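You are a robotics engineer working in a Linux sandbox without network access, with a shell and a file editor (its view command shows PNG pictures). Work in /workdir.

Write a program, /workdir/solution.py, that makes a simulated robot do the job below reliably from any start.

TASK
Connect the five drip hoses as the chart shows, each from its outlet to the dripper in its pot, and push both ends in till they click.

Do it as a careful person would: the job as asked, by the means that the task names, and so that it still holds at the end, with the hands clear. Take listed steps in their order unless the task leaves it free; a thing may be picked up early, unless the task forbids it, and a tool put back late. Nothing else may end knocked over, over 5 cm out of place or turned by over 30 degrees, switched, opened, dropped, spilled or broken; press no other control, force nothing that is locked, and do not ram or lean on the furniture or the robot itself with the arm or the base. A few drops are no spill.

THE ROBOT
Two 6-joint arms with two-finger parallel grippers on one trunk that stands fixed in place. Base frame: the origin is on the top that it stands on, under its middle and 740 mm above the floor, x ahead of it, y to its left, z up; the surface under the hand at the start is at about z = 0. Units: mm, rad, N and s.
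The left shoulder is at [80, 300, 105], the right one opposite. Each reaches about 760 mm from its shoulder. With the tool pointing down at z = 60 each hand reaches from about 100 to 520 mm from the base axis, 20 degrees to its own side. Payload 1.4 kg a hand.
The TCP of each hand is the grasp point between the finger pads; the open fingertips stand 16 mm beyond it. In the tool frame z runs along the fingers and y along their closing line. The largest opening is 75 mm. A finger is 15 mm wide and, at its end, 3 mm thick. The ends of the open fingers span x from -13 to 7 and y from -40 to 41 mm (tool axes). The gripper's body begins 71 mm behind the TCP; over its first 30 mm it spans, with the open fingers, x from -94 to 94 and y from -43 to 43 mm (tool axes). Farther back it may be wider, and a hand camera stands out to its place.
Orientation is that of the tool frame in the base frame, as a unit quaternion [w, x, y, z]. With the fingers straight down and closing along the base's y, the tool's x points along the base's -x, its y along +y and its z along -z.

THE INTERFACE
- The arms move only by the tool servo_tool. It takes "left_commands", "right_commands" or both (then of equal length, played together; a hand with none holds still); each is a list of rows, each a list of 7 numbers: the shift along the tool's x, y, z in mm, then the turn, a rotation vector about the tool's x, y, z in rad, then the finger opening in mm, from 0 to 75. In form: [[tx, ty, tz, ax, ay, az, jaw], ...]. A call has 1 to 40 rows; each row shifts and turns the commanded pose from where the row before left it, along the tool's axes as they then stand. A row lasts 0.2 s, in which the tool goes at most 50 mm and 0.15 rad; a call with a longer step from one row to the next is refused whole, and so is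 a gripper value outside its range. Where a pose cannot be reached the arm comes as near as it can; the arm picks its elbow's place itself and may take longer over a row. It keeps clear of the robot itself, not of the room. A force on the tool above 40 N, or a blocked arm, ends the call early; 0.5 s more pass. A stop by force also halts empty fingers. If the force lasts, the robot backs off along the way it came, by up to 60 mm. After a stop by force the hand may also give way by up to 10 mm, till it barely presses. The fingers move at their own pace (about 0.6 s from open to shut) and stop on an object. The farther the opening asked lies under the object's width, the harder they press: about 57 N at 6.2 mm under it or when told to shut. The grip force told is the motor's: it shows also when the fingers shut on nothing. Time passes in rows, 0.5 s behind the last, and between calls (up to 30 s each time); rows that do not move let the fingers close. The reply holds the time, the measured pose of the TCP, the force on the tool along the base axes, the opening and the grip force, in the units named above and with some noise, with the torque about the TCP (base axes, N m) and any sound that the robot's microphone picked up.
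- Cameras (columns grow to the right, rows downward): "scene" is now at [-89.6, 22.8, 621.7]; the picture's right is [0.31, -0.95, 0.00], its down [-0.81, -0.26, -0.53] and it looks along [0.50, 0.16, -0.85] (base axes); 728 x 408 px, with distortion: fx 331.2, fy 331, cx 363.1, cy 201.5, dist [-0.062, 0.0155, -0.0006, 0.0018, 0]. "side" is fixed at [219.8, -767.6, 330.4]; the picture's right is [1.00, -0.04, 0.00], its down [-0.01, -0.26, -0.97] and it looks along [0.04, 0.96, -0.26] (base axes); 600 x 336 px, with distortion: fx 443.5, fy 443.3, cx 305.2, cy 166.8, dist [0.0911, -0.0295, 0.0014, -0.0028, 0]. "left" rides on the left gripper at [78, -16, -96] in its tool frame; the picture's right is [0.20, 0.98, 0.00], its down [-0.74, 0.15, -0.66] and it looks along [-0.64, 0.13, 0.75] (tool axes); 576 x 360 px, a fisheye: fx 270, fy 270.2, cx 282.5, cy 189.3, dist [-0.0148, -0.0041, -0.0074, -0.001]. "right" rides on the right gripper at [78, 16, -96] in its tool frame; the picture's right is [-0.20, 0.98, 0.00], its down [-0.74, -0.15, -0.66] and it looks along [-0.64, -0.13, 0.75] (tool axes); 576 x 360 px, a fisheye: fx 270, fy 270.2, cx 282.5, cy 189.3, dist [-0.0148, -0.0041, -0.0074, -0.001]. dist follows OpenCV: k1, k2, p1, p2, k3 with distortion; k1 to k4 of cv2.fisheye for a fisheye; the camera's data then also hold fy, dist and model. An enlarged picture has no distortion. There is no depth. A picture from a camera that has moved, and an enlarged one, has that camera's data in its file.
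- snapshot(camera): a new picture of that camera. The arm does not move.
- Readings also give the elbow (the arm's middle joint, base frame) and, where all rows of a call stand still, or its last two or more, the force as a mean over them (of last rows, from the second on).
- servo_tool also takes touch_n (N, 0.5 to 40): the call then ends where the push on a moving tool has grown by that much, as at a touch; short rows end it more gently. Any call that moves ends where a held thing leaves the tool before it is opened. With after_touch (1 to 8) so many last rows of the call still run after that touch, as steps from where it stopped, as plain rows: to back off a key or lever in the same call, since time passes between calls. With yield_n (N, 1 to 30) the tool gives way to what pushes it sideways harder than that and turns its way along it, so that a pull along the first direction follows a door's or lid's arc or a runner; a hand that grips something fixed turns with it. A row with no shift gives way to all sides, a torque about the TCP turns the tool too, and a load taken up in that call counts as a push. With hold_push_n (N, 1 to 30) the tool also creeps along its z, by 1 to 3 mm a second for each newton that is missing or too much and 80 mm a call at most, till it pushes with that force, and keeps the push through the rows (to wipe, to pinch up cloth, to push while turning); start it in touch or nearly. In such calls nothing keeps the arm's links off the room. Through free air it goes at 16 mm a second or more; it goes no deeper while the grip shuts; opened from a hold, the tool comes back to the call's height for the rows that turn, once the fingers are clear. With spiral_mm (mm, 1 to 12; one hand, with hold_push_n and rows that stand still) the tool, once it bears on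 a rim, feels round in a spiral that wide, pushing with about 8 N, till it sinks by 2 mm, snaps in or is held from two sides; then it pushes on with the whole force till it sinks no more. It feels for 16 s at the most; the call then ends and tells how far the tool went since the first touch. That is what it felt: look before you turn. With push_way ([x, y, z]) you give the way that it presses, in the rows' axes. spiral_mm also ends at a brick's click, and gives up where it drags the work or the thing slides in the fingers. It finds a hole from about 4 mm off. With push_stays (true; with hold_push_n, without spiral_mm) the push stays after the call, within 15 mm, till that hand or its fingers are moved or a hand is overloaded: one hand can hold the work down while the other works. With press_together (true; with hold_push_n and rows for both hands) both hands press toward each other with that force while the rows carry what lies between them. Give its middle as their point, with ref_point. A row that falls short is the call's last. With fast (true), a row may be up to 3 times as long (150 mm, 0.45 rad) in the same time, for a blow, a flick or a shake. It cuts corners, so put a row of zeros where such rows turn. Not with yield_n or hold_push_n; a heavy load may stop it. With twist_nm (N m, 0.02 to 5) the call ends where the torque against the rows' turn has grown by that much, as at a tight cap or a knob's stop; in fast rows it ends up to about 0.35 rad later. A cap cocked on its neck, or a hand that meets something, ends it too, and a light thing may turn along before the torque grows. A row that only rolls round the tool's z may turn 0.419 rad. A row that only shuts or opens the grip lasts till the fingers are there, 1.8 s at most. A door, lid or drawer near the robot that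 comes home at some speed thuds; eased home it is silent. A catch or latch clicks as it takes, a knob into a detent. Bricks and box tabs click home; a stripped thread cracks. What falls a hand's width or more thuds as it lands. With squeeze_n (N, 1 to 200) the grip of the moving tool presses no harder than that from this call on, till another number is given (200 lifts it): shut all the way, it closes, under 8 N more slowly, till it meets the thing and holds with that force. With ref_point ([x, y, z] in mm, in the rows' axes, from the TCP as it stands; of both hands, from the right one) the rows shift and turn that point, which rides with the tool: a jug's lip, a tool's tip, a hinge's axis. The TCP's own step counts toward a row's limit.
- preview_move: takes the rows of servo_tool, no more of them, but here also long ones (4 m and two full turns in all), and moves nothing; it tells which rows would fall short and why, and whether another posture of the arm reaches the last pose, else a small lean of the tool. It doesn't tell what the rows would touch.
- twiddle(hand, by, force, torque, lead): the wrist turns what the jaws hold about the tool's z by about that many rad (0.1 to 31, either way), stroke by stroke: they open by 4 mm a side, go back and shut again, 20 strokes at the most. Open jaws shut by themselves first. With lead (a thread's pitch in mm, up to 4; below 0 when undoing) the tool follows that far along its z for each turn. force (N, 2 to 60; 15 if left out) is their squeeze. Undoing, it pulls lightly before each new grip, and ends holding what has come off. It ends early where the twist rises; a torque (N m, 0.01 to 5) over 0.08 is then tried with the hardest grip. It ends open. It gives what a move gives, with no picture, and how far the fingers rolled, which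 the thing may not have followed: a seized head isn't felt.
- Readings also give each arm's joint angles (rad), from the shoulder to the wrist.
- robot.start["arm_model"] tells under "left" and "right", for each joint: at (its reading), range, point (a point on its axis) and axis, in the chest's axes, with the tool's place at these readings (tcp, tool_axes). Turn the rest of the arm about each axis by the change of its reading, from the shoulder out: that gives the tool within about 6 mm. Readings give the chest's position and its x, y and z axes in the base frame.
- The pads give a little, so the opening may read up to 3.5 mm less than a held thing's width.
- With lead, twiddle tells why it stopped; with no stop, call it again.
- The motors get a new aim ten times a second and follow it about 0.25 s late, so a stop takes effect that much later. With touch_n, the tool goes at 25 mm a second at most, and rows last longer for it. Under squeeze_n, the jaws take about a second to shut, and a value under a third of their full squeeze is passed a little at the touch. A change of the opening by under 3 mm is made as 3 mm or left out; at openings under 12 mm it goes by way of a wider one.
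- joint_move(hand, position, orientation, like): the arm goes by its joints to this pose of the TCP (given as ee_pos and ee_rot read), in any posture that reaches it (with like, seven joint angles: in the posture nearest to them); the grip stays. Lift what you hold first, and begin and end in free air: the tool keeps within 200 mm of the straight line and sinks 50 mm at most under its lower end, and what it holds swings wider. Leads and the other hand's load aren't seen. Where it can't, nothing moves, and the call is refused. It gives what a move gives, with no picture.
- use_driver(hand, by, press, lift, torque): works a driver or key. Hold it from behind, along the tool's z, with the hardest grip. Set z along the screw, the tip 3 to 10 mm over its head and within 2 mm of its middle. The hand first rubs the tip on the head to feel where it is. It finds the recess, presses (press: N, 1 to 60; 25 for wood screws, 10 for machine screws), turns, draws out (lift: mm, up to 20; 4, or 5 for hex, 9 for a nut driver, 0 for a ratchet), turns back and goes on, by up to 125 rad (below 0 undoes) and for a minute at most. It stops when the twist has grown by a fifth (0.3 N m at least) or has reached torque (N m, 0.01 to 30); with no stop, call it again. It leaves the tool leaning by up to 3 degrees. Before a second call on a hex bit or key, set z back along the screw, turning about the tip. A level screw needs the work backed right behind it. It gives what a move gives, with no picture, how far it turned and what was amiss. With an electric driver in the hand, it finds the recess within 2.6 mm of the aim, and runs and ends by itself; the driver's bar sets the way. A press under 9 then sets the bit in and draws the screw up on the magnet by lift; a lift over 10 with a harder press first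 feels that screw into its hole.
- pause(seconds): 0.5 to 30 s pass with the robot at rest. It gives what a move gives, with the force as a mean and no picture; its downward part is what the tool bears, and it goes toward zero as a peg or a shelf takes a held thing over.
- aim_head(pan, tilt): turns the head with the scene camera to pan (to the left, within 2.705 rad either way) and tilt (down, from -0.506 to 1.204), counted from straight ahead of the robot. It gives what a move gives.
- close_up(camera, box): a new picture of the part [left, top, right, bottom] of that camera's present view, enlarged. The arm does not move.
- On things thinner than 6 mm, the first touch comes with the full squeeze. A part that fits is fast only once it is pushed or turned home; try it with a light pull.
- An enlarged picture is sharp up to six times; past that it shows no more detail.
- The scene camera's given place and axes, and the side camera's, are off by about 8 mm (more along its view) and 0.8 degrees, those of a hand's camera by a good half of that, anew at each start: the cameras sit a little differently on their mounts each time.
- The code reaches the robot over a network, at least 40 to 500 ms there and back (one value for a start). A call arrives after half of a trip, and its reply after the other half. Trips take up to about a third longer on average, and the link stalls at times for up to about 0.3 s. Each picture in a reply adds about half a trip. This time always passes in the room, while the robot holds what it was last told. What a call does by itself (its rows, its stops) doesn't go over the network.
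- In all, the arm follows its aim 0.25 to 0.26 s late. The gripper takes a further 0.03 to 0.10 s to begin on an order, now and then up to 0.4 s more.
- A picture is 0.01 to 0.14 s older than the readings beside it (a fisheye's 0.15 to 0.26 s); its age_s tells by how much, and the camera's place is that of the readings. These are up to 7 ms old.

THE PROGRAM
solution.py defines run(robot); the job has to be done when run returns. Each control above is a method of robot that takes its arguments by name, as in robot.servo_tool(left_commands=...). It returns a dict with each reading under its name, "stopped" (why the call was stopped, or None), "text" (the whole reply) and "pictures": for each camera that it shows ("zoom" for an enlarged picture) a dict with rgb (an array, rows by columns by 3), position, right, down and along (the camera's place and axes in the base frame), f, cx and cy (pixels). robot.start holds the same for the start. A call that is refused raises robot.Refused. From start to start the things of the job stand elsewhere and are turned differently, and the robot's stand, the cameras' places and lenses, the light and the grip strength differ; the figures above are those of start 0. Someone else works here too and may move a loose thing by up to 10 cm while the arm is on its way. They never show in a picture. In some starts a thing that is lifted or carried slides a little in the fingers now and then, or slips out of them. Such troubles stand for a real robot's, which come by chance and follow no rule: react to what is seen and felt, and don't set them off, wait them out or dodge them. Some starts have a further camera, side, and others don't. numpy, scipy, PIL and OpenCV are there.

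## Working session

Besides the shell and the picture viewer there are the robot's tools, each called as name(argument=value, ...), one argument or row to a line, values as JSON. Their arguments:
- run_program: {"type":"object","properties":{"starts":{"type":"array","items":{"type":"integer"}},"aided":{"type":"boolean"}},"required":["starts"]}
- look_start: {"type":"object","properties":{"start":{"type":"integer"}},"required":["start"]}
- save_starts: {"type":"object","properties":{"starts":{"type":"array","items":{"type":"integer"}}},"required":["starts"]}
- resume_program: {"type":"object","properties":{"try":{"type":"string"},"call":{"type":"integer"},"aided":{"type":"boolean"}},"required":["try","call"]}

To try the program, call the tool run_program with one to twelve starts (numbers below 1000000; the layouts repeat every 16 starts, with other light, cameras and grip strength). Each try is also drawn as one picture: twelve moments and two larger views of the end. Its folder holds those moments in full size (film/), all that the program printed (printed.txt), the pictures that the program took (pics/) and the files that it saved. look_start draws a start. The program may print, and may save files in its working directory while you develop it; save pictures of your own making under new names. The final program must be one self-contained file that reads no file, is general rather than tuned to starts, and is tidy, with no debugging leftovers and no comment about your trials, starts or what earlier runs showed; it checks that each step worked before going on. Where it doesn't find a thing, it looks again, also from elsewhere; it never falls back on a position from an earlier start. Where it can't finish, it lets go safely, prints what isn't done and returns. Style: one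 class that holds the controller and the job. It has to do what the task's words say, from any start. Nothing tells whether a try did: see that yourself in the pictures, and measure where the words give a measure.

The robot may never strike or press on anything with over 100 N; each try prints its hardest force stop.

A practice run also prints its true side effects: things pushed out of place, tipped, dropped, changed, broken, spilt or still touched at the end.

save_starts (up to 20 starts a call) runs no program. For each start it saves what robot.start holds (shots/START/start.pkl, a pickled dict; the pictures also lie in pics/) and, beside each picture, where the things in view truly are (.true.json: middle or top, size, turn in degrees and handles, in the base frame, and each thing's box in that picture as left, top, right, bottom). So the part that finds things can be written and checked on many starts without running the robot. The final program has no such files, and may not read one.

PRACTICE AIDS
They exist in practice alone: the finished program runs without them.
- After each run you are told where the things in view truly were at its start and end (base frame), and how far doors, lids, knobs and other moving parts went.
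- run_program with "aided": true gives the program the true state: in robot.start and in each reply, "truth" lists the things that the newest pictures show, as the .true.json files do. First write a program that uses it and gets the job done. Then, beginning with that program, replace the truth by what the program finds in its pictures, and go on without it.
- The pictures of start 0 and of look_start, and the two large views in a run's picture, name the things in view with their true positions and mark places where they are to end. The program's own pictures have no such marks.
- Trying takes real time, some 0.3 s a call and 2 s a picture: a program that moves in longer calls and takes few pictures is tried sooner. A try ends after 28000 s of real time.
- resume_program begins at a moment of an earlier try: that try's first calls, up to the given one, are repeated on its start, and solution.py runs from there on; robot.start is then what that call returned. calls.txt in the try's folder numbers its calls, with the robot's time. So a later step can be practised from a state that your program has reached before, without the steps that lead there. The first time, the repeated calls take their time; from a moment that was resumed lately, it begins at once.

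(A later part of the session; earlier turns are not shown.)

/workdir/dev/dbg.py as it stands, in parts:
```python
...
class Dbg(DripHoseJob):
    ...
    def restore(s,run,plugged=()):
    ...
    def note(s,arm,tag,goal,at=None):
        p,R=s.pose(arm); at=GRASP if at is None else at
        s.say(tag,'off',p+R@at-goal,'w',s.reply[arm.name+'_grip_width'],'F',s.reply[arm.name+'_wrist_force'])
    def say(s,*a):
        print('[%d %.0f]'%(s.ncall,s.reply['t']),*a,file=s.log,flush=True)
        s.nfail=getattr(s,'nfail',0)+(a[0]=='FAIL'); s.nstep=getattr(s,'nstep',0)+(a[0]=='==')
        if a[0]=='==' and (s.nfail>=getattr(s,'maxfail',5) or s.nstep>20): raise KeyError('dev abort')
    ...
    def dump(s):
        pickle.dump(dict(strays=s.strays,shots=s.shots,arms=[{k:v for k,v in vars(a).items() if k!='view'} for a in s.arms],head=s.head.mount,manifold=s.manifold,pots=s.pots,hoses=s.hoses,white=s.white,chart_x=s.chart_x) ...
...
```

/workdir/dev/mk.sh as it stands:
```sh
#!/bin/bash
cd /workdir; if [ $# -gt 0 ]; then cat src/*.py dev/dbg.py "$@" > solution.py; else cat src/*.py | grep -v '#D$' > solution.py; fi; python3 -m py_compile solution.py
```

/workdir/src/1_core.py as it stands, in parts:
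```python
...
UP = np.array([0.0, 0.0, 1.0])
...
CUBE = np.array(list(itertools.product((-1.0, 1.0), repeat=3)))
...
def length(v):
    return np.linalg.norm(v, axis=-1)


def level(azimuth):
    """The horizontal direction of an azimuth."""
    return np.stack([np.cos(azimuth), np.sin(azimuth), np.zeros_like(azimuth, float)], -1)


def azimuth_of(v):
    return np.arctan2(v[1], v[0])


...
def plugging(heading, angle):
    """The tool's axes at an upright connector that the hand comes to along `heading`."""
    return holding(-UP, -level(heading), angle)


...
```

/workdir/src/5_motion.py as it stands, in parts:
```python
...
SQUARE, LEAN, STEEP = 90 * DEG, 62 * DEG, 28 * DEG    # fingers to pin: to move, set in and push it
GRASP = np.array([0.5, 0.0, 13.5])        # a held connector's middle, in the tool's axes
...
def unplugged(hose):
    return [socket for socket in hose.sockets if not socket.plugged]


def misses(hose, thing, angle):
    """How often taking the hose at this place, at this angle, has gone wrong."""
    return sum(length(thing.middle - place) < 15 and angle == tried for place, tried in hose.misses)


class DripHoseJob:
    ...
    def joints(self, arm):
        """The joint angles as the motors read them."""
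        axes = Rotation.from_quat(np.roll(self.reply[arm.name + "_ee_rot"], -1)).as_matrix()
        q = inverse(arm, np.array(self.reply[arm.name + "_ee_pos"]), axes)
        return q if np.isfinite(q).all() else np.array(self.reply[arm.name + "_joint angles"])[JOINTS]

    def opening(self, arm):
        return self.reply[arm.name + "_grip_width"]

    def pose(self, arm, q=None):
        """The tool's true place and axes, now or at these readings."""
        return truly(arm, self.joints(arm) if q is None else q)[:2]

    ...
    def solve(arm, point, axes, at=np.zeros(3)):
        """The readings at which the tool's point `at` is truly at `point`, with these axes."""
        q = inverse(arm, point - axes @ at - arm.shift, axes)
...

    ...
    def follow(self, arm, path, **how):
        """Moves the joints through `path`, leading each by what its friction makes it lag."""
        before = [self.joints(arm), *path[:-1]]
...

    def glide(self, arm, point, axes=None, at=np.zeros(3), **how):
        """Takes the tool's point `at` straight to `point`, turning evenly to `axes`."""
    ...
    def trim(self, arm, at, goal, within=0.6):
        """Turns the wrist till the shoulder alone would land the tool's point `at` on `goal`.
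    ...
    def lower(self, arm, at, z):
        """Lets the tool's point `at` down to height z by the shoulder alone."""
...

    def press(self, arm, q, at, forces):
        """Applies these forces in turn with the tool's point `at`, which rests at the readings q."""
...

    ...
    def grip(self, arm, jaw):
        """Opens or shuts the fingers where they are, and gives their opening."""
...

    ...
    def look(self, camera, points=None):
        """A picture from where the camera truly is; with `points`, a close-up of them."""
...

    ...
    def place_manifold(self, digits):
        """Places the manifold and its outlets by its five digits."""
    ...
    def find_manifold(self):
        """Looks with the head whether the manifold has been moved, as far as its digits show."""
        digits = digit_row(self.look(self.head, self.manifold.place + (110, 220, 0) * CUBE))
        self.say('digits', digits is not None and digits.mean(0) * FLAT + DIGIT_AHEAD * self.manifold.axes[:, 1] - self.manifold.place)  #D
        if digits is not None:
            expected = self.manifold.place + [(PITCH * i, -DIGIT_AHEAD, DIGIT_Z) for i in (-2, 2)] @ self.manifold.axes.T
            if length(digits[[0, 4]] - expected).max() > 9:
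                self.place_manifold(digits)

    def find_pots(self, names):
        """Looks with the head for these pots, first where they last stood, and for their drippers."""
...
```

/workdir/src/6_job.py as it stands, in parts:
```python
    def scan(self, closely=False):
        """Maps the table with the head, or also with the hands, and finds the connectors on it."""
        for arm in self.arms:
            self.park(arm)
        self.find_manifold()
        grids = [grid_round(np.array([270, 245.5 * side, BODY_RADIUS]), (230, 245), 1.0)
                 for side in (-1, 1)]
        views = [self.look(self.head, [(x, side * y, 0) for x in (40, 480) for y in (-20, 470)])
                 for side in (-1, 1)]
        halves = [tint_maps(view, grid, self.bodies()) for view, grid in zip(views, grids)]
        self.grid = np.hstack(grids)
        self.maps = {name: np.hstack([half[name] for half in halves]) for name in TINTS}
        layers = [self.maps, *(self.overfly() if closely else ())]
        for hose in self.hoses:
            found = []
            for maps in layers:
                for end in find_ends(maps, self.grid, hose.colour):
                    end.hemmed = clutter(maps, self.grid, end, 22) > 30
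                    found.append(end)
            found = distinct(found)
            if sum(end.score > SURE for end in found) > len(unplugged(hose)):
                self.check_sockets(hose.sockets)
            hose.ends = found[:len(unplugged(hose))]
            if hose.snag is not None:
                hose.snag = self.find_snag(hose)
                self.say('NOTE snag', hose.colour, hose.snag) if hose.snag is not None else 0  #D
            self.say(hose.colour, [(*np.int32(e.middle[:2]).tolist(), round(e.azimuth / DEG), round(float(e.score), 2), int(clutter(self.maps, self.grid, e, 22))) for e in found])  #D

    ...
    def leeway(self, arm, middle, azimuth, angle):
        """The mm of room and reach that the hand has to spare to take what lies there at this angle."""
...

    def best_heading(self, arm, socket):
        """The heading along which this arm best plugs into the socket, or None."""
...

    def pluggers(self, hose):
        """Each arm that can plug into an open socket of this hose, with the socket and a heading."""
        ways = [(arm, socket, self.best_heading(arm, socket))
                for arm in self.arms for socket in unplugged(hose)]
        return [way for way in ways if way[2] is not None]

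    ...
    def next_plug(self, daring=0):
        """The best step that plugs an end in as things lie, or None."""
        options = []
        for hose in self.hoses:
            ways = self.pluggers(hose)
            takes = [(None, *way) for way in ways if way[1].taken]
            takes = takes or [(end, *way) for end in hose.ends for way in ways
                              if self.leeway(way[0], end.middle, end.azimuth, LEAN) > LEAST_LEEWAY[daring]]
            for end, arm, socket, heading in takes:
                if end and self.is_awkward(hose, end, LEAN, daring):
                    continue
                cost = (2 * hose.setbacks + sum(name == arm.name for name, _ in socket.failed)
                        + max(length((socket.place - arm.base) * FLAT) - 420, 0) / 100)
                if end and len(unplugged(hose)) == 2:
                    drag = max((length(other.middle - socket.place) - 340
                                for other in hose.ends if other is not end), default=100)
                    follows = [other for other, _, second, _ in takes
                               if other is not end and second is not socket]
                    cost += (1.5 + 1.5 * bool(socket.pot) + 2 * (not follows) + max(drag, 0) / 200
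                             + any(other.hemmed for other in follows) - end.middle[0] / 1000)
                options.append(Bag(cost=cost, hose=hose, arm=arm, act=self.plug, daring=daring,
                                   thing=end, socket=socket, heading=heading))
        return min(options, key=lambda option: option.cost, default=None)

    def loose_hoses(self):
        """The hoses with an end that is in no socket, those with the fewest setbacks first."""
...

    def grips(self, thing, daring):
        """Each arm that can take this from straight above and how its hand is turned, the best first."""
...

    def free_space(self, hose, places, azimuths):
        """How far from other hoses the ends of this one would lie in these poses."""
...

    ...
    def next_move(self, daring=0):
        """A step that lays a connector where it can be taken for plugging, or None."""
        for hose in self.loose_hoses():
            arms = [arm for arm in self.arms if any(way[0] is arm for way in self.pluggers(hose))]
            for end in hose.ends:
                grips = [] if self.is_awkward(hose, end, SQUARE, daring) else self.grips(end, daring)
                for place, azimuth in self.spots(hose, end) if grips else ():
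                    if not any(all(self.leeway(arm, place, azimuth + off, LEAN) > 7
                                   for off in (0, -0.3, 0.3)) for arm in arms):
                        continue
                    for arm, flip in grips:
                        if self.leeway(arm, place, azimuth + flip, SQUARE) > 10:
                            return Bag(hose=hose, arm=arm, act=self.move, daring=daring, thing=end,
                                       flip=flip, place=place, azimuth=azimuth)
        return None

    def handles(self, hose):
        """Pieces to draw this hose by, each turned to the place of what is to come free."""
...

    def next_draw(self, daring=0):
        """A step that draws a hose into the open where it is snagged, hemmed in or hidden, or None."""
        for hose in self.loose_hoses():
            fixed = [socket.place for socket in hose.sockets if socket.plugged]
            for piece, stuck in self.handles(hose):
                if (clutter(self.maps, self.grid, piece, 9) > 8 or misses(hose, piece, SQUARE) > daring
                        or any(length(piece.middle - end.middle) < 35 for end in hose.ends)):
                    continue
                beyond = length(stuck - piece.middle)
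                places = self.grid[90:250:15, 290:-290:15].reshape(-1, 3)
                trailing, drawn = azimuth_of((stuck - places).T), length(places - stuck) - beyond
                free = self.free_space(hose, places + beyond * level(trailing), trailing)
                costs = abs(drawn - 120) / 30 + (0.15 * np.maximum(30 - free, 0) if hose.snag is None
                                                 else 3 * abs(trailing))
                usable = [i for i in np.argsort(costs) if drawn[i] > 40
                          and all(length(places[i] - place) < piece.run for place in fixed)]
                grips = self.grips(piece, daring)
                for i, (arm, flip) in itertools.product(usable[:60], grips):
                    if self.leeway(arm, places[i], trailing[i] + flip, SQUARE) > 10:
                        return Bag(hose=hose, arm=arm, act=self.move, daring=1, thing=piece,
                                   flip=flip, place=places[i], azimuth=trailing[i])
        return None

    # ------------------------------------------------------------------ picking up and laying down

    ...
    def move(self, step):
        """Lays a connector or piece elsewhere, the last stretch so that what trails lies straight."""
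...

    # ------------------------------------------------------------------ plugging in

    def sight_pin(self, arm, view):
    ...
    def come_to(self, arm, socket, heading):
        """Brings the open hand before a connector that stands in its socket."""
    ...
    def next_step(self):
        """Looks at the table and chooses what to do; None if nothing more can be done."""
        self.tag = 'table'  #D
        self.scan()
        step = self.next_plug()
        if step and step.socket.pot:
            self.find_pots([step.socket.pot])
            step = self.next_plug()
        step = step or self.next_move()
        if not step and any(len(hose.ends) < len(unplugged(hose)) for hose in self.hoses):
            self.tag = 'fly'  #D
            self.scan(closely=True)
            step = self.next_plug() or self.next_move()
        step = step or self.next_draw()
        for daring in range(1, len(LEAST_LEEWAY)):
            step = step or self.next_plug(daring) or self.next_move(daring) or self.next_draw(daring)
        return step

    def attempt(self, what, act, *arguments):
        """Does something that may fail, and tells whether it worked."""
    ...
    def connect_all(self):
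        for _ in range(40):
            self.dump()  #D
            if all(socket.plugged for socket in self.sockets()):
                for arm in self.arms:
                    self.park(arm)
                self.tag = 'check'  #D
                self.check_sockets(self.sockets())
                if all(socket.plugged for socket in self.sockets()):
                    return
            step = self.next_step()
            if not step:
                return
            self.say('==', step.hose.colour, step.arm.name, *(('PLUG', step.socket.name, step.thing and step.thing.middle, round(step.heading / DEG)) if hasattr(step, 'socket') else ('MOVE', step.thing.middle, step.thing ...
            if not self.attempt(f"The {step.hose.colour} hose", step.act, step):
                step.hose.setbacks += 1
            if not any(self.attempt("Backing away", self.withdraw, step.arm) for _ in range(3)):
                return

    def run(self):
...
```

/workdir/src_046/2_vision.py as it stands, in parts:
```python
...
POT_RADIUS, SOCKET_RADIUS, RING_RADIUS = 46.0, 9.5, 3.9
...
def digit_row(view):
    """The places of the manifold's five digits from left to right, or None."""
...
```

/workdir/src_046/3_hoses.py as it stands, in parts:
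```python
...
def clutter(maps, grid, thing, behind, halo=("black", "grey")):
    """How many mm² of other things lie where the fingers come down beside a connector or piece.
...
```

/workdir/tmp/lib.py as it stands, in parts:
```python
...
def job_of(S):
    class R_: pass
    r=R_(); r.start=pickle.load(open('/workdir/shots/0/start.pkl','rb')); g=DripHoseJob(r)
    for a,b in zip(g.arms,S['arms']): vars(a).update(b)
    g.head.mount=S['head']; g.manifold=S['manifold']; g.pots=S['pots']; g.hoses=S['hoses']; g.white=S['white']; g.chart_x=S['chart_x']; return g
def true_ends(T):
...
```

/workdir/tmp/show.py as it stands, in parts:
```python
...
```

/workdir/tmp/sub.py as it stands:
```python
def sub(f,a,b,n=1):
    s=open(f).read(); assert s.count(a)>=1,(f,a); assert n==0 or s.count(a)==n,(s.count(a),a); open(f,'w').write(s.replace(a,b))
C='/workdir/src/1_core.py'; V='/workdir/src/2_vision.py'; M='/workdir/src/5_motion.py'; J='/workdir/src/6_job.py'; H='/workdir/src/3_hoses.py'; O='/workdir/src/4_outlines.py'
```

View /workdir/tmp/a.png

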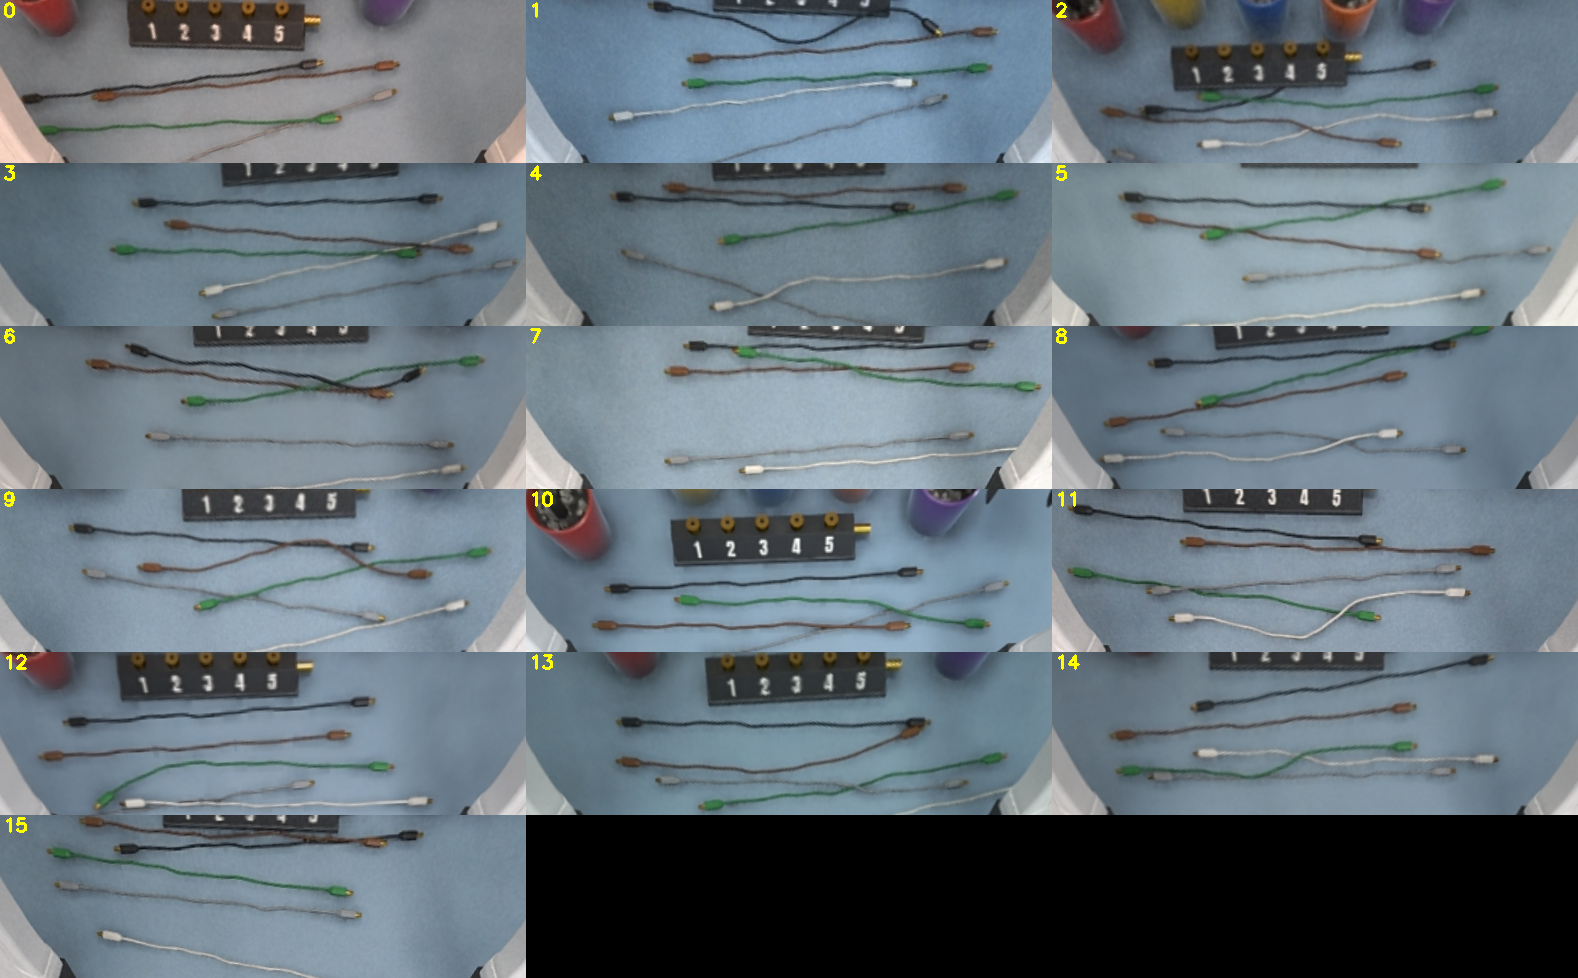

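```bash
cd /workdir && python3 - <<'P'
exec(open('tmp/sub.py').read())
sub(J,'''    def pluggers(self, hose):
        """Each arm that can plug into an open socket of this hose, with the socket and a heading."""
        ways = [(arm, socket, self.best_heading(arm, socket))
                for arm in self.arms for socket in unplugged(hose)]
''','''    def ways_to(self, sockets):
        """Each arm that can work at one of these sockets, with the socket and a heading."""
        ways = [(arm, socket, self.best_heading(arm, socket)) for socket in sockets for arm in self.arms]
''')
sub(J,'ways = self.pluggers(hose)','ways = self.ways_to(unplugged(hose))')
sub(J,'''arms = [arm for arm in self.arms if any(way[0] is arm for way in self.pluggers(hose))]''','''arms = {arm.name: arm for arm, _, _ in self.ways_to(unplugged(hose))}.values()''')
s=open(J).read()
a=s.index('    def next_draw('); b=s.index('    # ------------------------------------------------------------------ picking up')
s=s[:a]+'''    def draws(self, hose, daring):
        """The steps that would draw this hose into the open by a piece of it, the best first."""
        fixed = [socket.place for socket in hose.sockets if socket.plugged]
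        places = self.grid[90:250:15, 260:-260:15].reshape(-1, 3)
        for piece, stuck in self.handles(hose):
            if (clutter(self.maps, self.grid, piece, 9) > 8 or misses(hose, piece, SQUARE) > daring
                    or any(length(piece.middle - end.middle) < 35 for end in hose.ends)):
                continue
            beyond = length(stuck - piece.middle)
            trailing, drawn = azimuth_of((stuck - places).T), length(places - stuck) - beyond
            free = self.free_space(hose, places + beyond * level(trailing), trailing)
            costs = abs(drawn - 120) / 30 + (0.15 * np.maximum(30 - free, 0) if hose.snag is None
                                             else 3 * abs(trailing))
            usable = [i for i in np.argsort(costs) if drawn[i] > 40
                      and all(length(places[i] - place) < piece.run for place in fixed)]
            for i, (arm, flip) in itertools.product(usable[:60], self.grips(piece, daring)):
                if self.leeway(arm, places[i], trailing[i] + flip, SQUARE) > 10:
                    yield Bag(hose=hose, arm=arm, act=self.move, daring=1, thing=piece,
                              flip=flip, place=places[i], azimuth=trailing[i])

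    def next_draw(self, daring=0):
        """A step that draws a hose into the open where it is hemmed in or hidden, or None."""
        return next((step for hose in self.loose_hoses() if hose.snag is None
                     for step in self.draws(hose, daring)), None)

    def next_freeing(self, daring=0):
        """A step that gets a hose out from under the manifold, with a hand to lift that, or None."""
        for hose in self.loose_hoses():
            if hose.snag is not None and hose.draws < 3:
                outlets = sorted(self.outlets, key=lambda outlet: length(outlet.place - self.manifold.place))
                lifts = self.ways_to([outlet for outlet in outlets if not outlet.taken])
                for step in self.draws(hose, daring):
                    for arm, outlet, heading in lifts:
                        apart = arm.side * (outlet.place - [step.thing.middle, step.place])[:, 1]
                        if arm is not step.arm and apart.min() > 150:
                            step.act, step.lift = self.free, (arm, outlet, heading)
                            return step
        return None

'''+s[b:]
open(J,'w').write(s)
sub(J,'''    # ------------------------------------------------------------------ plugging in
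''','''    def free(self, step):
        """Draws a hose out from under the manifold while the other hand lifts that by an outlet."""
        arm, outlet, heading = step.lift
        self.come_to(arm, outlet, heading)
        hold = outlet.place - 6 * UP
        self.glide(arm, hold + 16 * UP, plugging(heading, STEEP), GRASP, pace=0.6, rest=1)
        arm.way_out = [40 * UP, 80 * UP - 80 * level(heading)]
        self.trim(arm, GRASP, hold, 1.2)
        self.lower(arm, GRASP, hold[2])
        self.note(arm, 'hold', hold)  #D
        if self.grip(arm, 0) < SOCKET_RADIUS:
            raise RuntimeError(f"{outlet.name} was missed")
        resting = self.joints(arm)
        try:
            self.glide(arm, hold + 28 * UP, at=GRASP, pace=0.25)
            self.note(arm, 'lifted', hold); self.tag = 'lift'; self.look(self.head, hold + (120, 250, 0) * CUBE)  #D
            self.move(step)
            self.note(arm, 'drawn', hold); self.tag = 'lift'; self.look(self.head, hold + (120, 250, 0) * CUBE)  #D
        finally:
            self.follow(arm, [resting], pace=0.25)

    # ------------------------------------------------------------------ plugging in
''')
sub(J,'''        step = self.next_plug()
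        if step and step.socket.pot:
            self.find_pots([step.socket.pot])
            step = self.next_plug()
        step = step or self.next_move()
''','''        step = self.next_plug()
        if step and step.socket.pot:
            self.find_pots([step.socket.pot])
            step = self.next_plug()
        step = self.next_freeing() or step or self.next_move()
''')
sub(J,'''            step = step or self.next_plug(daring) or self.next_move(daring) or self.next_draw(daring)
''','''            for choose in (self.next_freeing, self.next_plug, self.next_move, self.next_draw):
                step = step or choose(daring)
''')
sub(J,'''            if not any(self.attempt("Backing away", self.withdraw, step.arm) for _ in range(3)):
                return
''','''            for arm in self.arms:
                if not (arm.parked or any(self.attempt("Backing away", self.withdraw, arm) for _ in range(3))):
                    return
''')
sub(M,'''        digits = digit_row(self.look(self.head, self.manifold.place + (110, 220, 0) * CUBE))
''','''        for reach in ((110, 220, 0), (230, 380, 0)):
            digits = digit_row(self.look(self.head, self.manifold.place + reach * CUBE))
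            if digits is not None:
                break
''')
P
sed -i 's/show(.draw.,g.next_draw,d)/show("draw",g.next_draw,d); show("free",g.next_freeing,d); print(getattr(g.next_freeing(d),"lift",[0,0,0])[1:])/' tmp/t10.py
python3 tmp/t10.py 046_start194 1 | sed 's/np.float64//g' | grep -E "draw|snag|free|outlet"|cut -c1-200;  python3 tmp/t10.py 042_start177 1 | sed 's/np.float64//g' | grep -E "draw|snag|free|outlet"|cut -c1-200; grep -n "" runs/046_start194/calls.txt | sed -n '57,63p'
```

```text
NOTE snag black [310.66 -80.5    6.  ]
plug (0,) 0.6s ('brown', 'right', 'PLUG', 'outlet 4', array([ 197.3, -127.8,    6. ]), 30)
draw (0,) 0.1s ('green', 'right', 'MOVE', array([ 280.65, -250.44,    6.  ]), 5.0, 0, array([ 160. , -185.5,    6. ]), -43)
NOTE snag black [ 378.77 -186.93    6.  ]
plug (0,) 0.6s ('brown', 'right', 'PLUG', 'outlet 4', array([ 349.7, -303.9,    6. ]), 30)
draw (0,) 0.1s ('green', 'right', 'MOVE', array([ 291.31, -260.38,    6.  ]), 5.0, 3.141592653589793, array([ 160. , -200.5,    6. ]), -39)
57:57 81.7 s close_up
58:58 81.8 s close_up
59:59 81.9 s close_up
60:60 82.8 s close_up
61:61 82.9 s close_up
62:62 83.0 s close_up
63:63 90.3 s servo_toolTraceback (most recent call last):
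  File "/workdir/tmp/t10.py", line 19, in <module>
    show('plug',g.next_plug,d); show('move',g.next_move,d); show("draw",g.next_draw,d); show("free",g.next_freeing,d); print(getattr(g.next_freeing(d),"lift",[0,0,0])[1:])
                                                                                        ~~~~^^^^^^^^^^^^^^^^^^^^^^^^^
  File "/workdir/tmp/t10.py", line 14, in show
    t=time.time(); step=f(*a)
                        ~^^^^
  File "SRC", line 1315, in next_freeing
  File "SRC", line 1315, in <lambda>
TypeError: unsupported operand type(s) for -: 'NoneType' and 'float'
Traceback (most recent call last):
  File "/workdir/tmp/t10.py", line 19, in <module>
    show('plug',g.next_plug,d); show('move',g.next_move,d); show("draw",g.next_draw,d); show("free",g.next_freeing,d); print(getattr(g.next_freeing(d),"lift",[0,0,0])[1:])
                                                                                        ~~~~^^^^^^^^^^^^^^^^^^^^^^^^^
  File "/workdir/tmp/t10.py", line 14, in show
    t=time.time(); step=f(*a)
                        ~^^^^
  File "SRC", line 1315, in next_freeing
  File "SRC", line 1315, in <lambda>
TypeError: unsupported operand type(s) for -: 'NoneType' and 'float'
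```

```bash
cd /workdir && sed -i "s/g.chart_x=S\['chart_x'\]; return g/g.chart_x=S['chart_x']; g.outlets=[h.sockets[0] for h in g.hoses]; return g/" tmp/lib.py
python3 tmp/t10.py 046_start194 1 | sed 's/np.float64//g' | grep -E "snag|free|name="|cut -c1-200;  python3 tmp/t10.py 042_start177 1 | sed 's/np.float64//g' | grep -E "snag|free|name="|cut -c1-200; grep "^\[" runs/042_start177/log.txt | head -8 | cut -c1-100
cat > dev/x12.py <<'P'
def run(robot):
    g=Dbg(robot); g.restore('046_start194'); g.manifold=None
    g.place_manifold(digit_row(g.look(g.head,np.array([318,71,0])+(110,220,0)*CUBE)))
    g.maxfail=1; g.nstep=19
    try: g.connect_all()
    except Exception: g.say(traceback.format_exc()); print(traceback.format_exc()[-300:])
    g.dump()
P
dev/mk.sh dev/x12.py
```

```text
NOTE snag black [310.66 -80.5    6.  ]
free (0,) 0.5s ('black', 'right', 'MOVE', array([ 315.62, -139.04,    6.  ]), 5.0, 3.141592653589793, array([130. , -80.5,   6. ]), 0)
(namespace(name='outlet 3', height=10.0, pot=None, place=array([325.78,  83.32,  39.5 ]), taken=False, plugged=False, failed=[('left', (-0.17453292519943295))]), (-0.5235987755982988))
free (1,) 0.5s ('black', 'right', 'MOVE', array([ 315.62, -139.04,    6.  ]), 5.0, 3.141592653589793, array([130. , -80.5,   6. ]), 0)
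(namespace(name='outlet 3', height=10.0, pot=None, place=array([325.78,  83.32,  39.5 ]), taken=False, plugged=False, failed=[('left', (-0.17453292519943295))]), (-0.5235987755982988))
NOTE snag black [ 378.77 -186.93    6.  ]
free (0,) 0.5s ('black', 'right', 'MOVE', array([ 345.31, -259.38,    6.  ]), 5.0, 3.141592653589793, array([ 175. , -185.5,    6. ]), 0)
(namespace(name='outlet 3', height=10.0, pot=None, place=array([417.87, -12.12,  40.82]), taken=False, plugged=False, failed=[('left', (-0.17453292519943295))]), (-0.5235987755982988))
free (1,) 0.5s ('black', 'right', 'MOVE', array([ 345.31, -259.38,    6.  ]), 5.0, 3.141592653589793, array([ 175. , -185.5,    6. ]), 0)
(namespace(name='outlet 3', height=10.0, pot=None, place=array([417.87, -12.12,  40.82]), taken=False, plugged=False, failed=[('left', (-0.17453292519943295))]), (-0.5235987755982988))
[54 83] adjust 7.0s head [-1.9 -0.1  1.1] [-0.2 -0.1 -0.2] manifold [416.3 -15.1   0. ]
[54 83] left [-0.1 -5.   1.7] [ 0.2 -0.2  0.6  2.4  1.4 -4.9] [ 0.   2.2  1.9  4.1 -5.1  0. ] [ 2.1 
[54 83] right [0.4 4.  2. ] [-0.2  0.1  1.1  1.7 -0.2 -3. ] [ 0.   1.5  0.3  3.8 -6.1  0. ] [-1.5  2
[60 92] digits [-0. -0.  0.]
[62 92] green [(271, 157, 92, 1.11, 0), (293, -297, -86, 1.01, 0)]
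[62 92] black [(390, 209, 85, 0.89, 0), (356, -219, -131, 0.84, 34)]
[62 92] white [(271, -179, -92, 0.99, 126), (220, 274, 99, 0.99, 0)]
[62 92] brown [(309, 148, 95, 1.1, 0), (349, -303, -90, 1.0, 0)]
```

resume_program(
  try="046_start194",
  call=59,
  aided=true,
)

```text
start 194: the program ran to its end; ended at 150 s after 49 calls; force stops 0; side effects: none; picture: runs/049_start194/film.png
truly, at the start (base frame, mm): green drip hose middle [273.0, -61.0, 3.0]; green hose connector middle [276.0, 165.0, 6.0], turned -173.0 degrees; green hose connector middle [289.0, -287.0, 6.0], turned -174.0 degrees; black drip hose middle [292.0, 36.0, 3.0]; black hose connector middle [256.0, 257.0, 6.0], turned -177.0 degrees; black hose connector middle [328.0, -186.0, 6.0], turned -172.0 degrees; white drip hose middle [229.0, -59.0, 3.0]; white hose connector middle [200.0, 164.0, 6.0], turned -174.0 degrees; white hose connector middle [248.0, -283.0, 6.0], turned -172.0 degrees; brown drip hose middle [232.0, 95.0, 4.0]; brown hose connector middle [252.0, 320.0, 6.0], turned 174.0 degrees; brown hose connector middle [201.0, -128.0, 6.0], turned 177.0 degrees; grey drip hose middle [120.0, 84.0, 3.0]; grey hose connector middle [183.0, 301.0, 6.0], turned 163.0 degrees; grey hose connector middle [57.0, -134.0, 6.0], turned 163.0 degrees; red orchid pot middle [387.0, 339.0, 74.0], turned -90.0 degrees
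truly, at the end (base frame, mm): green drip hose middle [259.0, -59.0, 3.0]; green hose connector middle [259.0, 166.0, 6.0], turned -122.0 degrees; green hose connector middle [288.0, -283.0, 6.0], turned -173.0 degrees; black drip hose middle [232.0, 29.0, 4.0]; black hose connector middle [247.0, 242.0, 6.0], turned -4.0 degrees; black hose connector middle [117.0, -94.0, 6.0], turned -110.0 degrees; white drip hose middle [229.0, -59.0, 3.0]; white hose connector middle [200.0, 164.0, 6.0], turned -178.0 degrees; white hose connector middle [248.0, -283.0, 6.0], turned -174.0 degrees; brown drip hose middle [232.0, 95.0, 4.0]; brown hose connector middle [252.0, 320.0, 6.0], turned 171.0 degrees; brown hose connector middle [201.0, -128.0, 6.0], turned 175.0 degrees; grey drip hose middle [120.0, 84.0, 3.0]; grey hose connector middle [183.0, 301.0, 6.0], turned 163.0 degrees; grey hose connector middle [57.0, -134.0, 6.0], turned 163.0 degrees; red orchid pot middle [387.0, 339.0, 74.0], turned -90.0 degrees
^^^^^^^^^^^^^^^^^^^^^^^^^^^^^^^^^^^^^^^
  File "solution.py", line 1683, in say
    if a[0]=='==' and (s.nfail>=getattr(s,'maxfail',5) or s.nstep>20): raise KeyError('dev abort')
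                                                                       ^^^^^^^^^^^^^^^^^^^^^^^^^^^
KeyError: 'dev abort'
```

```bash
cd /workdir && cut -c1-170 runs/049_start194/log.txt | head -40; python3 tmp/show.py 049 2 700 lift,table '1:'
```

```text
[6 83] digits [0.1 0.  0. ]
[8 83] green [(271, 165, 89, 1.12, 25), (285, -286, -83, 1.06, 0)]
[8 83] NOTE snag black [310.7 -80.5   6. ]
[8 83] black [(324, -185, -81, 1.0, 0), (250, 257, 92, 0.96, 57)]
[8 83] white [(195, 163, 94, 1.02, 0), (245, -282, -85, 0.95, 0)]
[8 83] brown [(197, -127, -95, 1.14, 0), (247, 320, 81, 1.02, 0)]
[8 83] grey [(54, -135, -106, 1.02, 0), (179, 301, 73, 0.94, 0)]
[8 83] == black right MOVE [ 315.3 -132.2    6. ] 5.0 [145.  -95.5   6. ] 5
[11 91] socket [ 3.6  1.8 -5.2] 0.45
[15 96] hold off [ 0.9 -0.6  2.2] w 30.0 F [-2.9, 2.5, 1.1]
[17 99] lifted off [-10.4   4.1   5.6] w 18.4 F [2.1, -0.4, -14.3]
[20 104] seen [4.  2.2 0. ] 0.0 1.00 clutter 0.0
[26 109] down off [-2.4 -1.7 -8.7] w 24.3 F [-3.0, -1.5, -0.5]
[27 111] shut off [-1.4 -0.7 -8.9] w 1.6 F [0.4, -0.1, 0.7]
[34 129] drawn off [-34.2   3.8   5.4] w 18.6 F [-2.3, -2.0, -11.0]
[47 150] digits [-36.6   7.9   0. ]
[49 150] green [(254, 166, 80, 1.11, 137), (285, -282, -82, 1.06, 0)]
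[49 150] NOTE snag black [241.4 -61.9   6. ]
[49 150] black [(114, -93, 160, 1.0, 0), (242, 243, 87, 0.99, 127)]
[49 150] white [(195, 163, 94, 1.02, 0), (245, -282, -85, 0.95, 0)]
[49 150] brown [(197, -127, -95, 1.14, 0), (247, 320, 81, 1.02, 0)]
[49 150] grey [(54, -135, -106, 1.02, 0), (179, 301, 73, 0.94, 0)]
[49 150] == black right MOVE [182.3 -92.8   6. ] 5.0 [130.  -65.5   6. ] 2
[49 150] Traceback (most recent call last):
  File "solution.py", line 1703, in run
    try: g.connect_all()
         ~~~~~~~~~~~~~^^
  File "solution.py", line 1619, in connect_all
    self.say('==', step.hose.colour, step.arm.name, *(('PLUG', step.socket.name, step.thing and step.thing.middle, round(step.heading / DEG)) if hasattr(step, 'socket') e
    ~~~~~~~~^^^^^^^^^^^^^^^^^^^^^^^^^^^^^^^^^^^^^^^^^^^^^^^^^^^^^^^^^^^^^^^^^^^^^^^^^^^^^^^^^^^^^^^^^^^^^^^^^^^^^^^^^^^^^^^^^^^^^^^^^^^^^^^^^^^^^^^^^^^^^^^^^^^^^^^^^^^^^^
  File "solution.py", line 1683, in say
    if a[0]=='==' and (s.nfail>=getattr(s,'maxfail',5) or s.nstep>20): raise KeyError('dev abort')
                                                                       ^^^^^^^^^^^^^^^^^^^^^^^^^^^
KeyError: 'dev abort'
```

View /workdir/tmp/a.png

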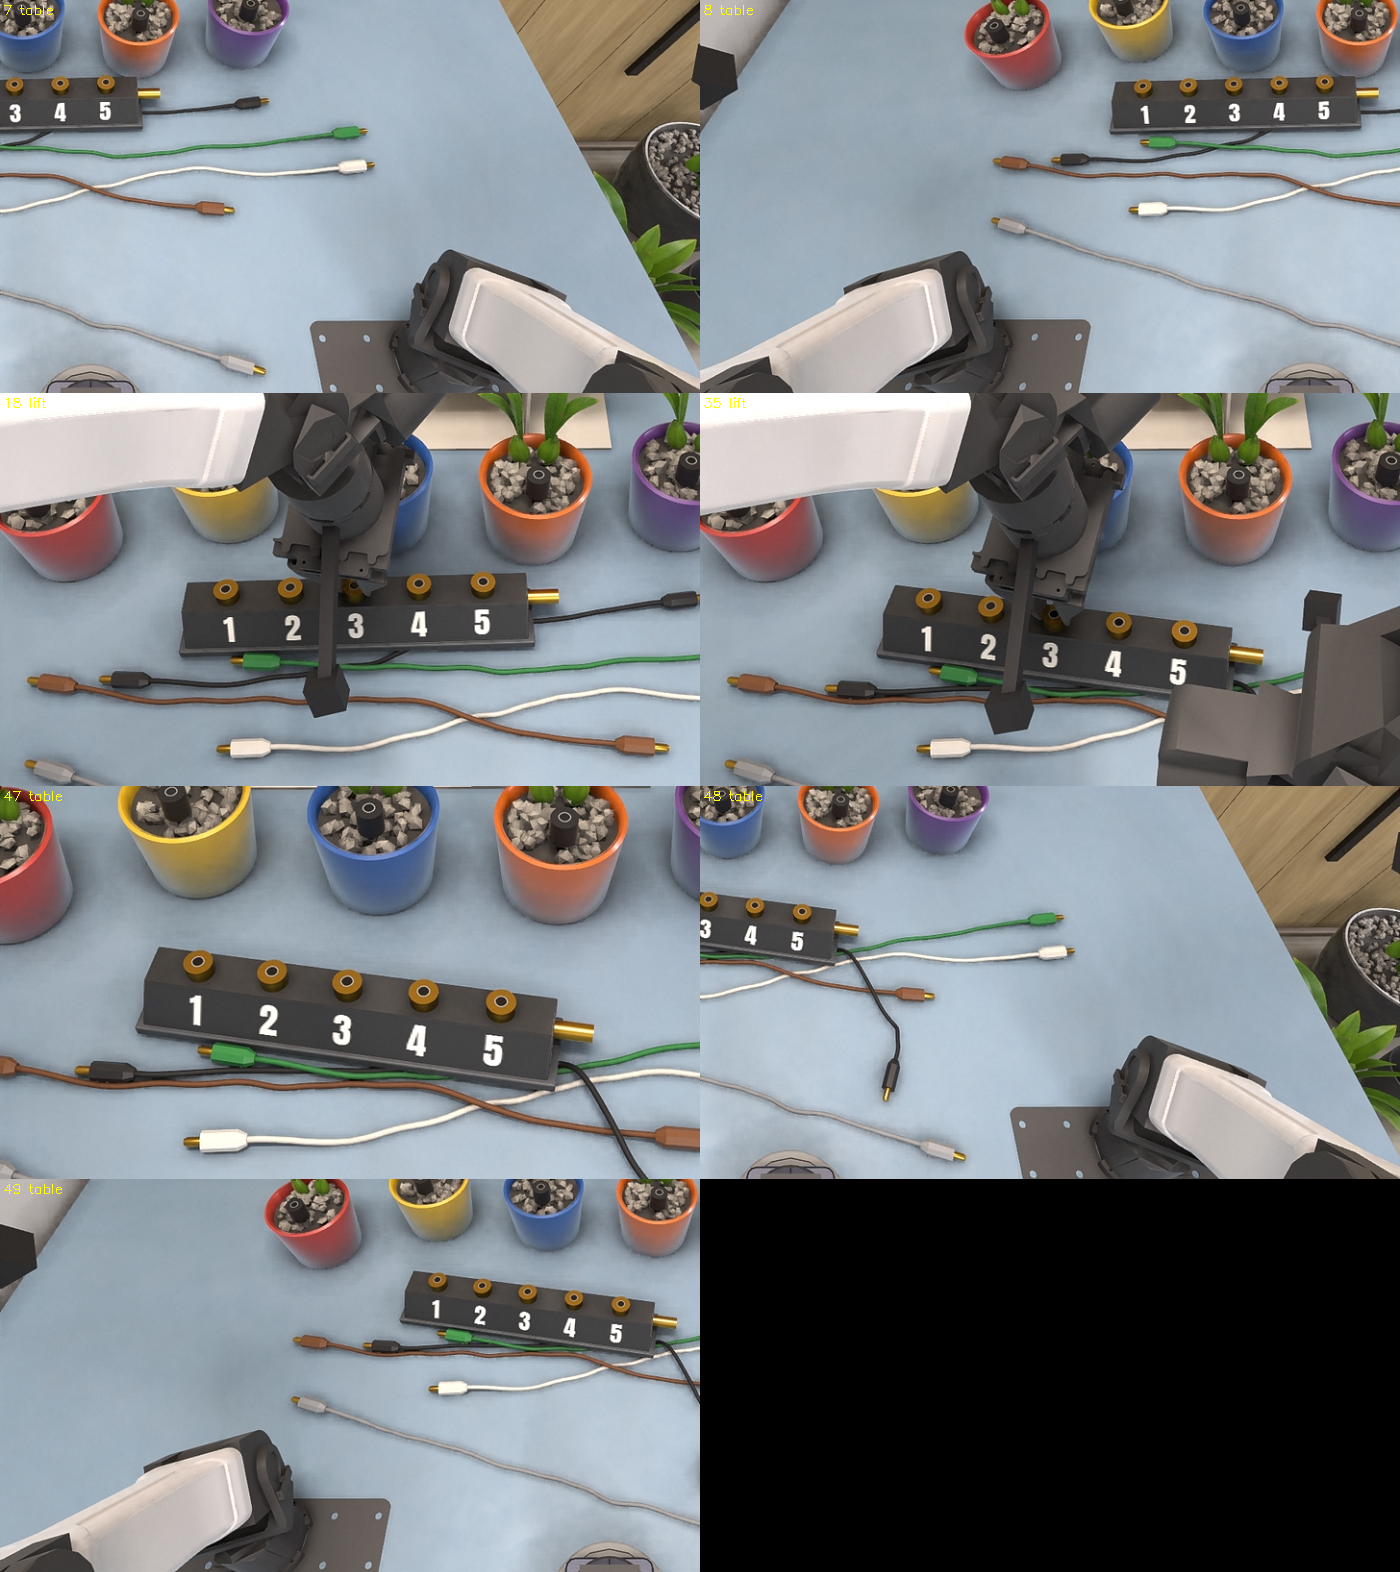

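```bash
cd /workdir && python3 - <<'P'
exec(open('tmp/sub.py').read())
s=open(J).read()
a=s.index('        resting = self.joints(arm)\n'); b=s.index('    # ------------------------------------------------------------------ plugging in')
s=s[:a]+'''        resting, (place, axes) = self.joints(arm), self.pose(arm)
        try:
            for force in np.arange(2, 21, 2):
                self.press(arm, self.solve(arm, place + 18 * UP, axes), GRASP, [force * UP])
                self.note(arm, 'lifting %d' % force, place + axes @ GRASP)  #D
                if self.pose(arm)[0][2] > place[2] + 14:
                    break
            if self.pose(arm)[0][2] < place[2] + 10 or self.opening(arm) < SOCKET_RADIUS:
                raise RuntimeError("the manifold could not be lifted")
            self.tag = 'lift'; self.look(self.head, hold + (120, 250, 0) * CUBE)  #D
            self.move(step)
            self.note(arm, 'drawn', place + axes @ GRASP); self.tag = 'lift'; self.look(self.head, hold + (120, 250, 0) * CUBE)  #D
        finally:
            self.press(arm, resting, GRASP, np.outer(np.linspace(force, 0, 8), UP))
            self.note(arm, 'set down', place + axes @ GRASP)  #D

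'''+s[b:]
open(J,'w').write(s)
sub(J,'key=lambda outlet: length(outlet.place - self.manifold.place))','key=lambda outlet: length(outlet.place - hose.snag))')
sub(J,'''apart = arm.side * (outlet.place - [step.thing.middle, step.place])[:, 1]
                        if arm is not step.arm and apart.min() > 150:''','''apart = arm.side * (outlet.place - [step.thing.middle, step.place])[:, 1]
                        if arm is not step.arm and (apart > (155, 100)).all():''')
P
python3 tmp/t10.py 046_start194 1 | sed 's/np.float64//g' | grep -E "snag|free|name="|cut -c1-200; dev/mk.sh dev/x12.py
```

```text
NOTE snag black [310.66 -80.5    6.  ]
free (0,) 0.5s ('black', 'right', 'MOVE', array([ 315.62, -139.04,    6.  ]), 5.0, 3.141592653589793, array([130. , -80.5,   6. ]), 0)
(namespace(name='outlet 4', height=10.0, pot=None, place=array([327.74,  31.24,  39.83]), taken=False, plugged=False, failed=[('right', (0.17453292519943295))]), (-0.17453292519943295))
free (1,) 0.5s ('black', 'right', 'MOVE', array([ 315.62, -139.04,    6.  ]), 5.0, 3.141592653589793, array([130. , -80.5,   6. ]), 0)
(namespace(name='outlet 4', height=10.0, pot=None, place=array([327.74,  31.24,  39.83]), taken=False, plugged=False, failed=[('right', (0.17453292519943295))]), (-0.17453292519943295))
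```

resume_program(
  try="046_start194",
  call=59,
  aided=true,
)

```text
start 194: the program ran to its end; ended at 157 s after 58 calls; force stops 0; side effects: none; picture: runs/050_start194/film.png
truly, at the start (base frame, mm): green drip hose middle [273.0, -61.0, 3.0]; green hose connector middle [276.0, 165.0, 6.0], turned -173.0 degrees; green hose connector middle [289.0, -287.0, 6.0], turned -174.0 degrees; black drip hose middle [292.0, 36.0, 3.0]; black hose connector middle [256.0, 257.0, 6.0], turned -177.0 degrees; black hose connector middle [328.0, -186.0, 6.0], turned -172.0 degrees; white drip hose middle [229.0, -59.0, 3.0]; white hose connector middle [200.0, 164.0, 6.0], turned -174.0 degrees; white hose connector middle [248.0, -283.0, 6.0], turned -172.0 degrees; brown drip hose middle [232.0, 95.0, 4.0]; brown hose connector middle [252.0, 320.0, 6.0], turned 174.0 degrees; brown hose connector middle [201.0, -128.0, 6.0], turned 177.0 degrees; grey drip hose middle [120.0, 84.0, 3.0]; grey hose connector middle [183.0, 301.0, 6.0], turned 163.0 degrees; grey hose connector middle [57.0, -134.0, 6.0], turned 163.0 degrees; red orchid pot middle [387.0, 339.0, 74.0], turned -90.0 degrees
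truly, at the end (base frame, mm): green drip hose middle [258.0, -63.0, 3.0]; green hose connector middle [263.0, 154.0, 6.0], turned 149.0 degrees; green hose connector middle [289.0, -287.0, 6.0], turned -173.0 degrees; black drip hose middle [200.0, -12.0, 7.0]; black hose connector middle [247.0, 193.0, 6.0], turned -5.0 degrees; black hose connector middle [77.0, -102.0, 7.0], turned -102.0 degrees; white drip hose middle [229.0, -59.0, 3.0]; white hose connector middle [200.0, 164.0, 6.0], turned -178.0 degrees; white hose connector middle [248.0, -283.0, 6.0], turned -174.0 degrees; brown drip hose middle [229.0, 95.0, 4.0]; brown hose connector middle [252.0, 320.0, 6.0], turned 170.0 degrees; brown hose connector middle [202.0, -129.0, 6.0], turned 170.0 degrees; grey drip hose middle [116.0, 85.0, 3.0]; grey hose connector middle [183.0, 301.0, 6.0], turned 164.0 degrees; grey hose connector middle [53.0, -132.0, 6.0], turned 177.0 degrees; red orchid pot middle [387.0, 339.0, 74.0], turned -90.0 degrees
^^^^^^^^^^^^^^^^^^^^^^^^^^^^^^^^^^^^^^^
  File "solution.py", line 1690, in say
    if a[0]=='==' and (s.nfail>=getattr(s,'maxfail',5) or s.nstep>20): raise KeyError('dev abort')
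                                                                       ^^^^^^^^^^^^^^^^^^^^^^^^^^^
KeyError: 'dev abort'
```

```bash
cd /workdir && cut -c1-170 runs/050_start194/log.txt | sed -n '8,36p'; python3 tmp/show.py 050 2 600 lift,table '3:7'
```

```text
[8 83] == black right MOVE [ 314.6 -130.3    6. ] 5.0 [130.  -95.5   6. ] 9
[11 92] socket [ 2.9  1.6 -3.7] 0.48
[15 96] hold off [ 0.3 -0.1  1.7] w 30.0 F [-3.7, 3.3, 1.5]
[17 99] lifting 2 off [-3.2 -0.9  2.9] w 18.4 F [-1.6, 5.5, -13.0]
[18 100] lifting 4 off [-3.1 -1.1  3.3] w 18.4 F [-0.5, 3.7, -13.4]
[19 100] lifting 6 off [-2.9 -0.9  4.3] w 18.4 F [-0.8, 1.9, -15.0]
[20 101] lifting 8 off [-2.7 -1.   4.8] w 18.4 F [-1.3, 2.7, -15.2]
[21 102] lifting 10 off [-2.3 -1.3  5. ] w 18.4 F [2.6, 0.2, -14.5]
[22 102] lifting 12 off [-2.1 -1.3  5.7] w 18.4 F [0.9, 0.5, -17.0]
[23 103] lifting 14 off [-1.9 -1.6  6.4] w 18.4 F [0.5, -0.1, -18.5]
[24 104] lifting 16 off [ 0.1 -3.5  9.5] w 18.4 F [-2.0, 2.3, -18.7]
[25 105] lifting 18 off [ 1.6 -4.8 12. ] w 18.4 F [-1.4, 1.2, -19.3]
[26 106] lifting 20 off [ 3.9 -7.5 17.5] w 18.4 F [-1.4, 1.1, -19.6]
[29 110] seen [4.  2.2 0. ] 0.0 1.00 clutter 0.0
[35 116] down off [-1.7 -1.8 -8. ] w 24.3 F [0.6, -0.2, 1.0]
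[36 117] shut off [-1.8 -2.1 -8.1] w 1.9 F [-0.6, 0.8, 0.1]
[43 135] drawn off [  6.4 -11.   22.2] w 18.4 F [1.8, -1.4, -17.2]
[45 137] set down off [ -0.2 -13.5  -0.3] w 18.4 F [0.1, -4.8, -0.5]
[56 157] digits [  0.4 -12.6   0. ]
[58 157] green [(285, -286, -83, 1.06, 0), (258, 154, 58, 1.04, 47)]
[58 157] black [(73, -102, -183, 1.01, 0), (241, 193, 84, 0.97, 137)]
[58 157] white [(195, 164, 94, 1.03, 0), (245, -282, -85, 0.96, 0)]
[58 157] brown [(198, -128, -100, 1.15, 55), (247, 320, 80, 1.01, 0)]
[58 157] grey [(51, -133, -92, 0.95, 0), (179, 301, 73, 0.95, 0), (55, -113, 69, 0.64, 0)]
[58 157] == white left PLUG outlet 3 [195.6 164.2   6. ] -10
[58 157] Traceback (most recent call last):
  File "solution.py", line 1710, in run
    try: g.connect_all()
         ~~~~~~~~~~~~~^^
```

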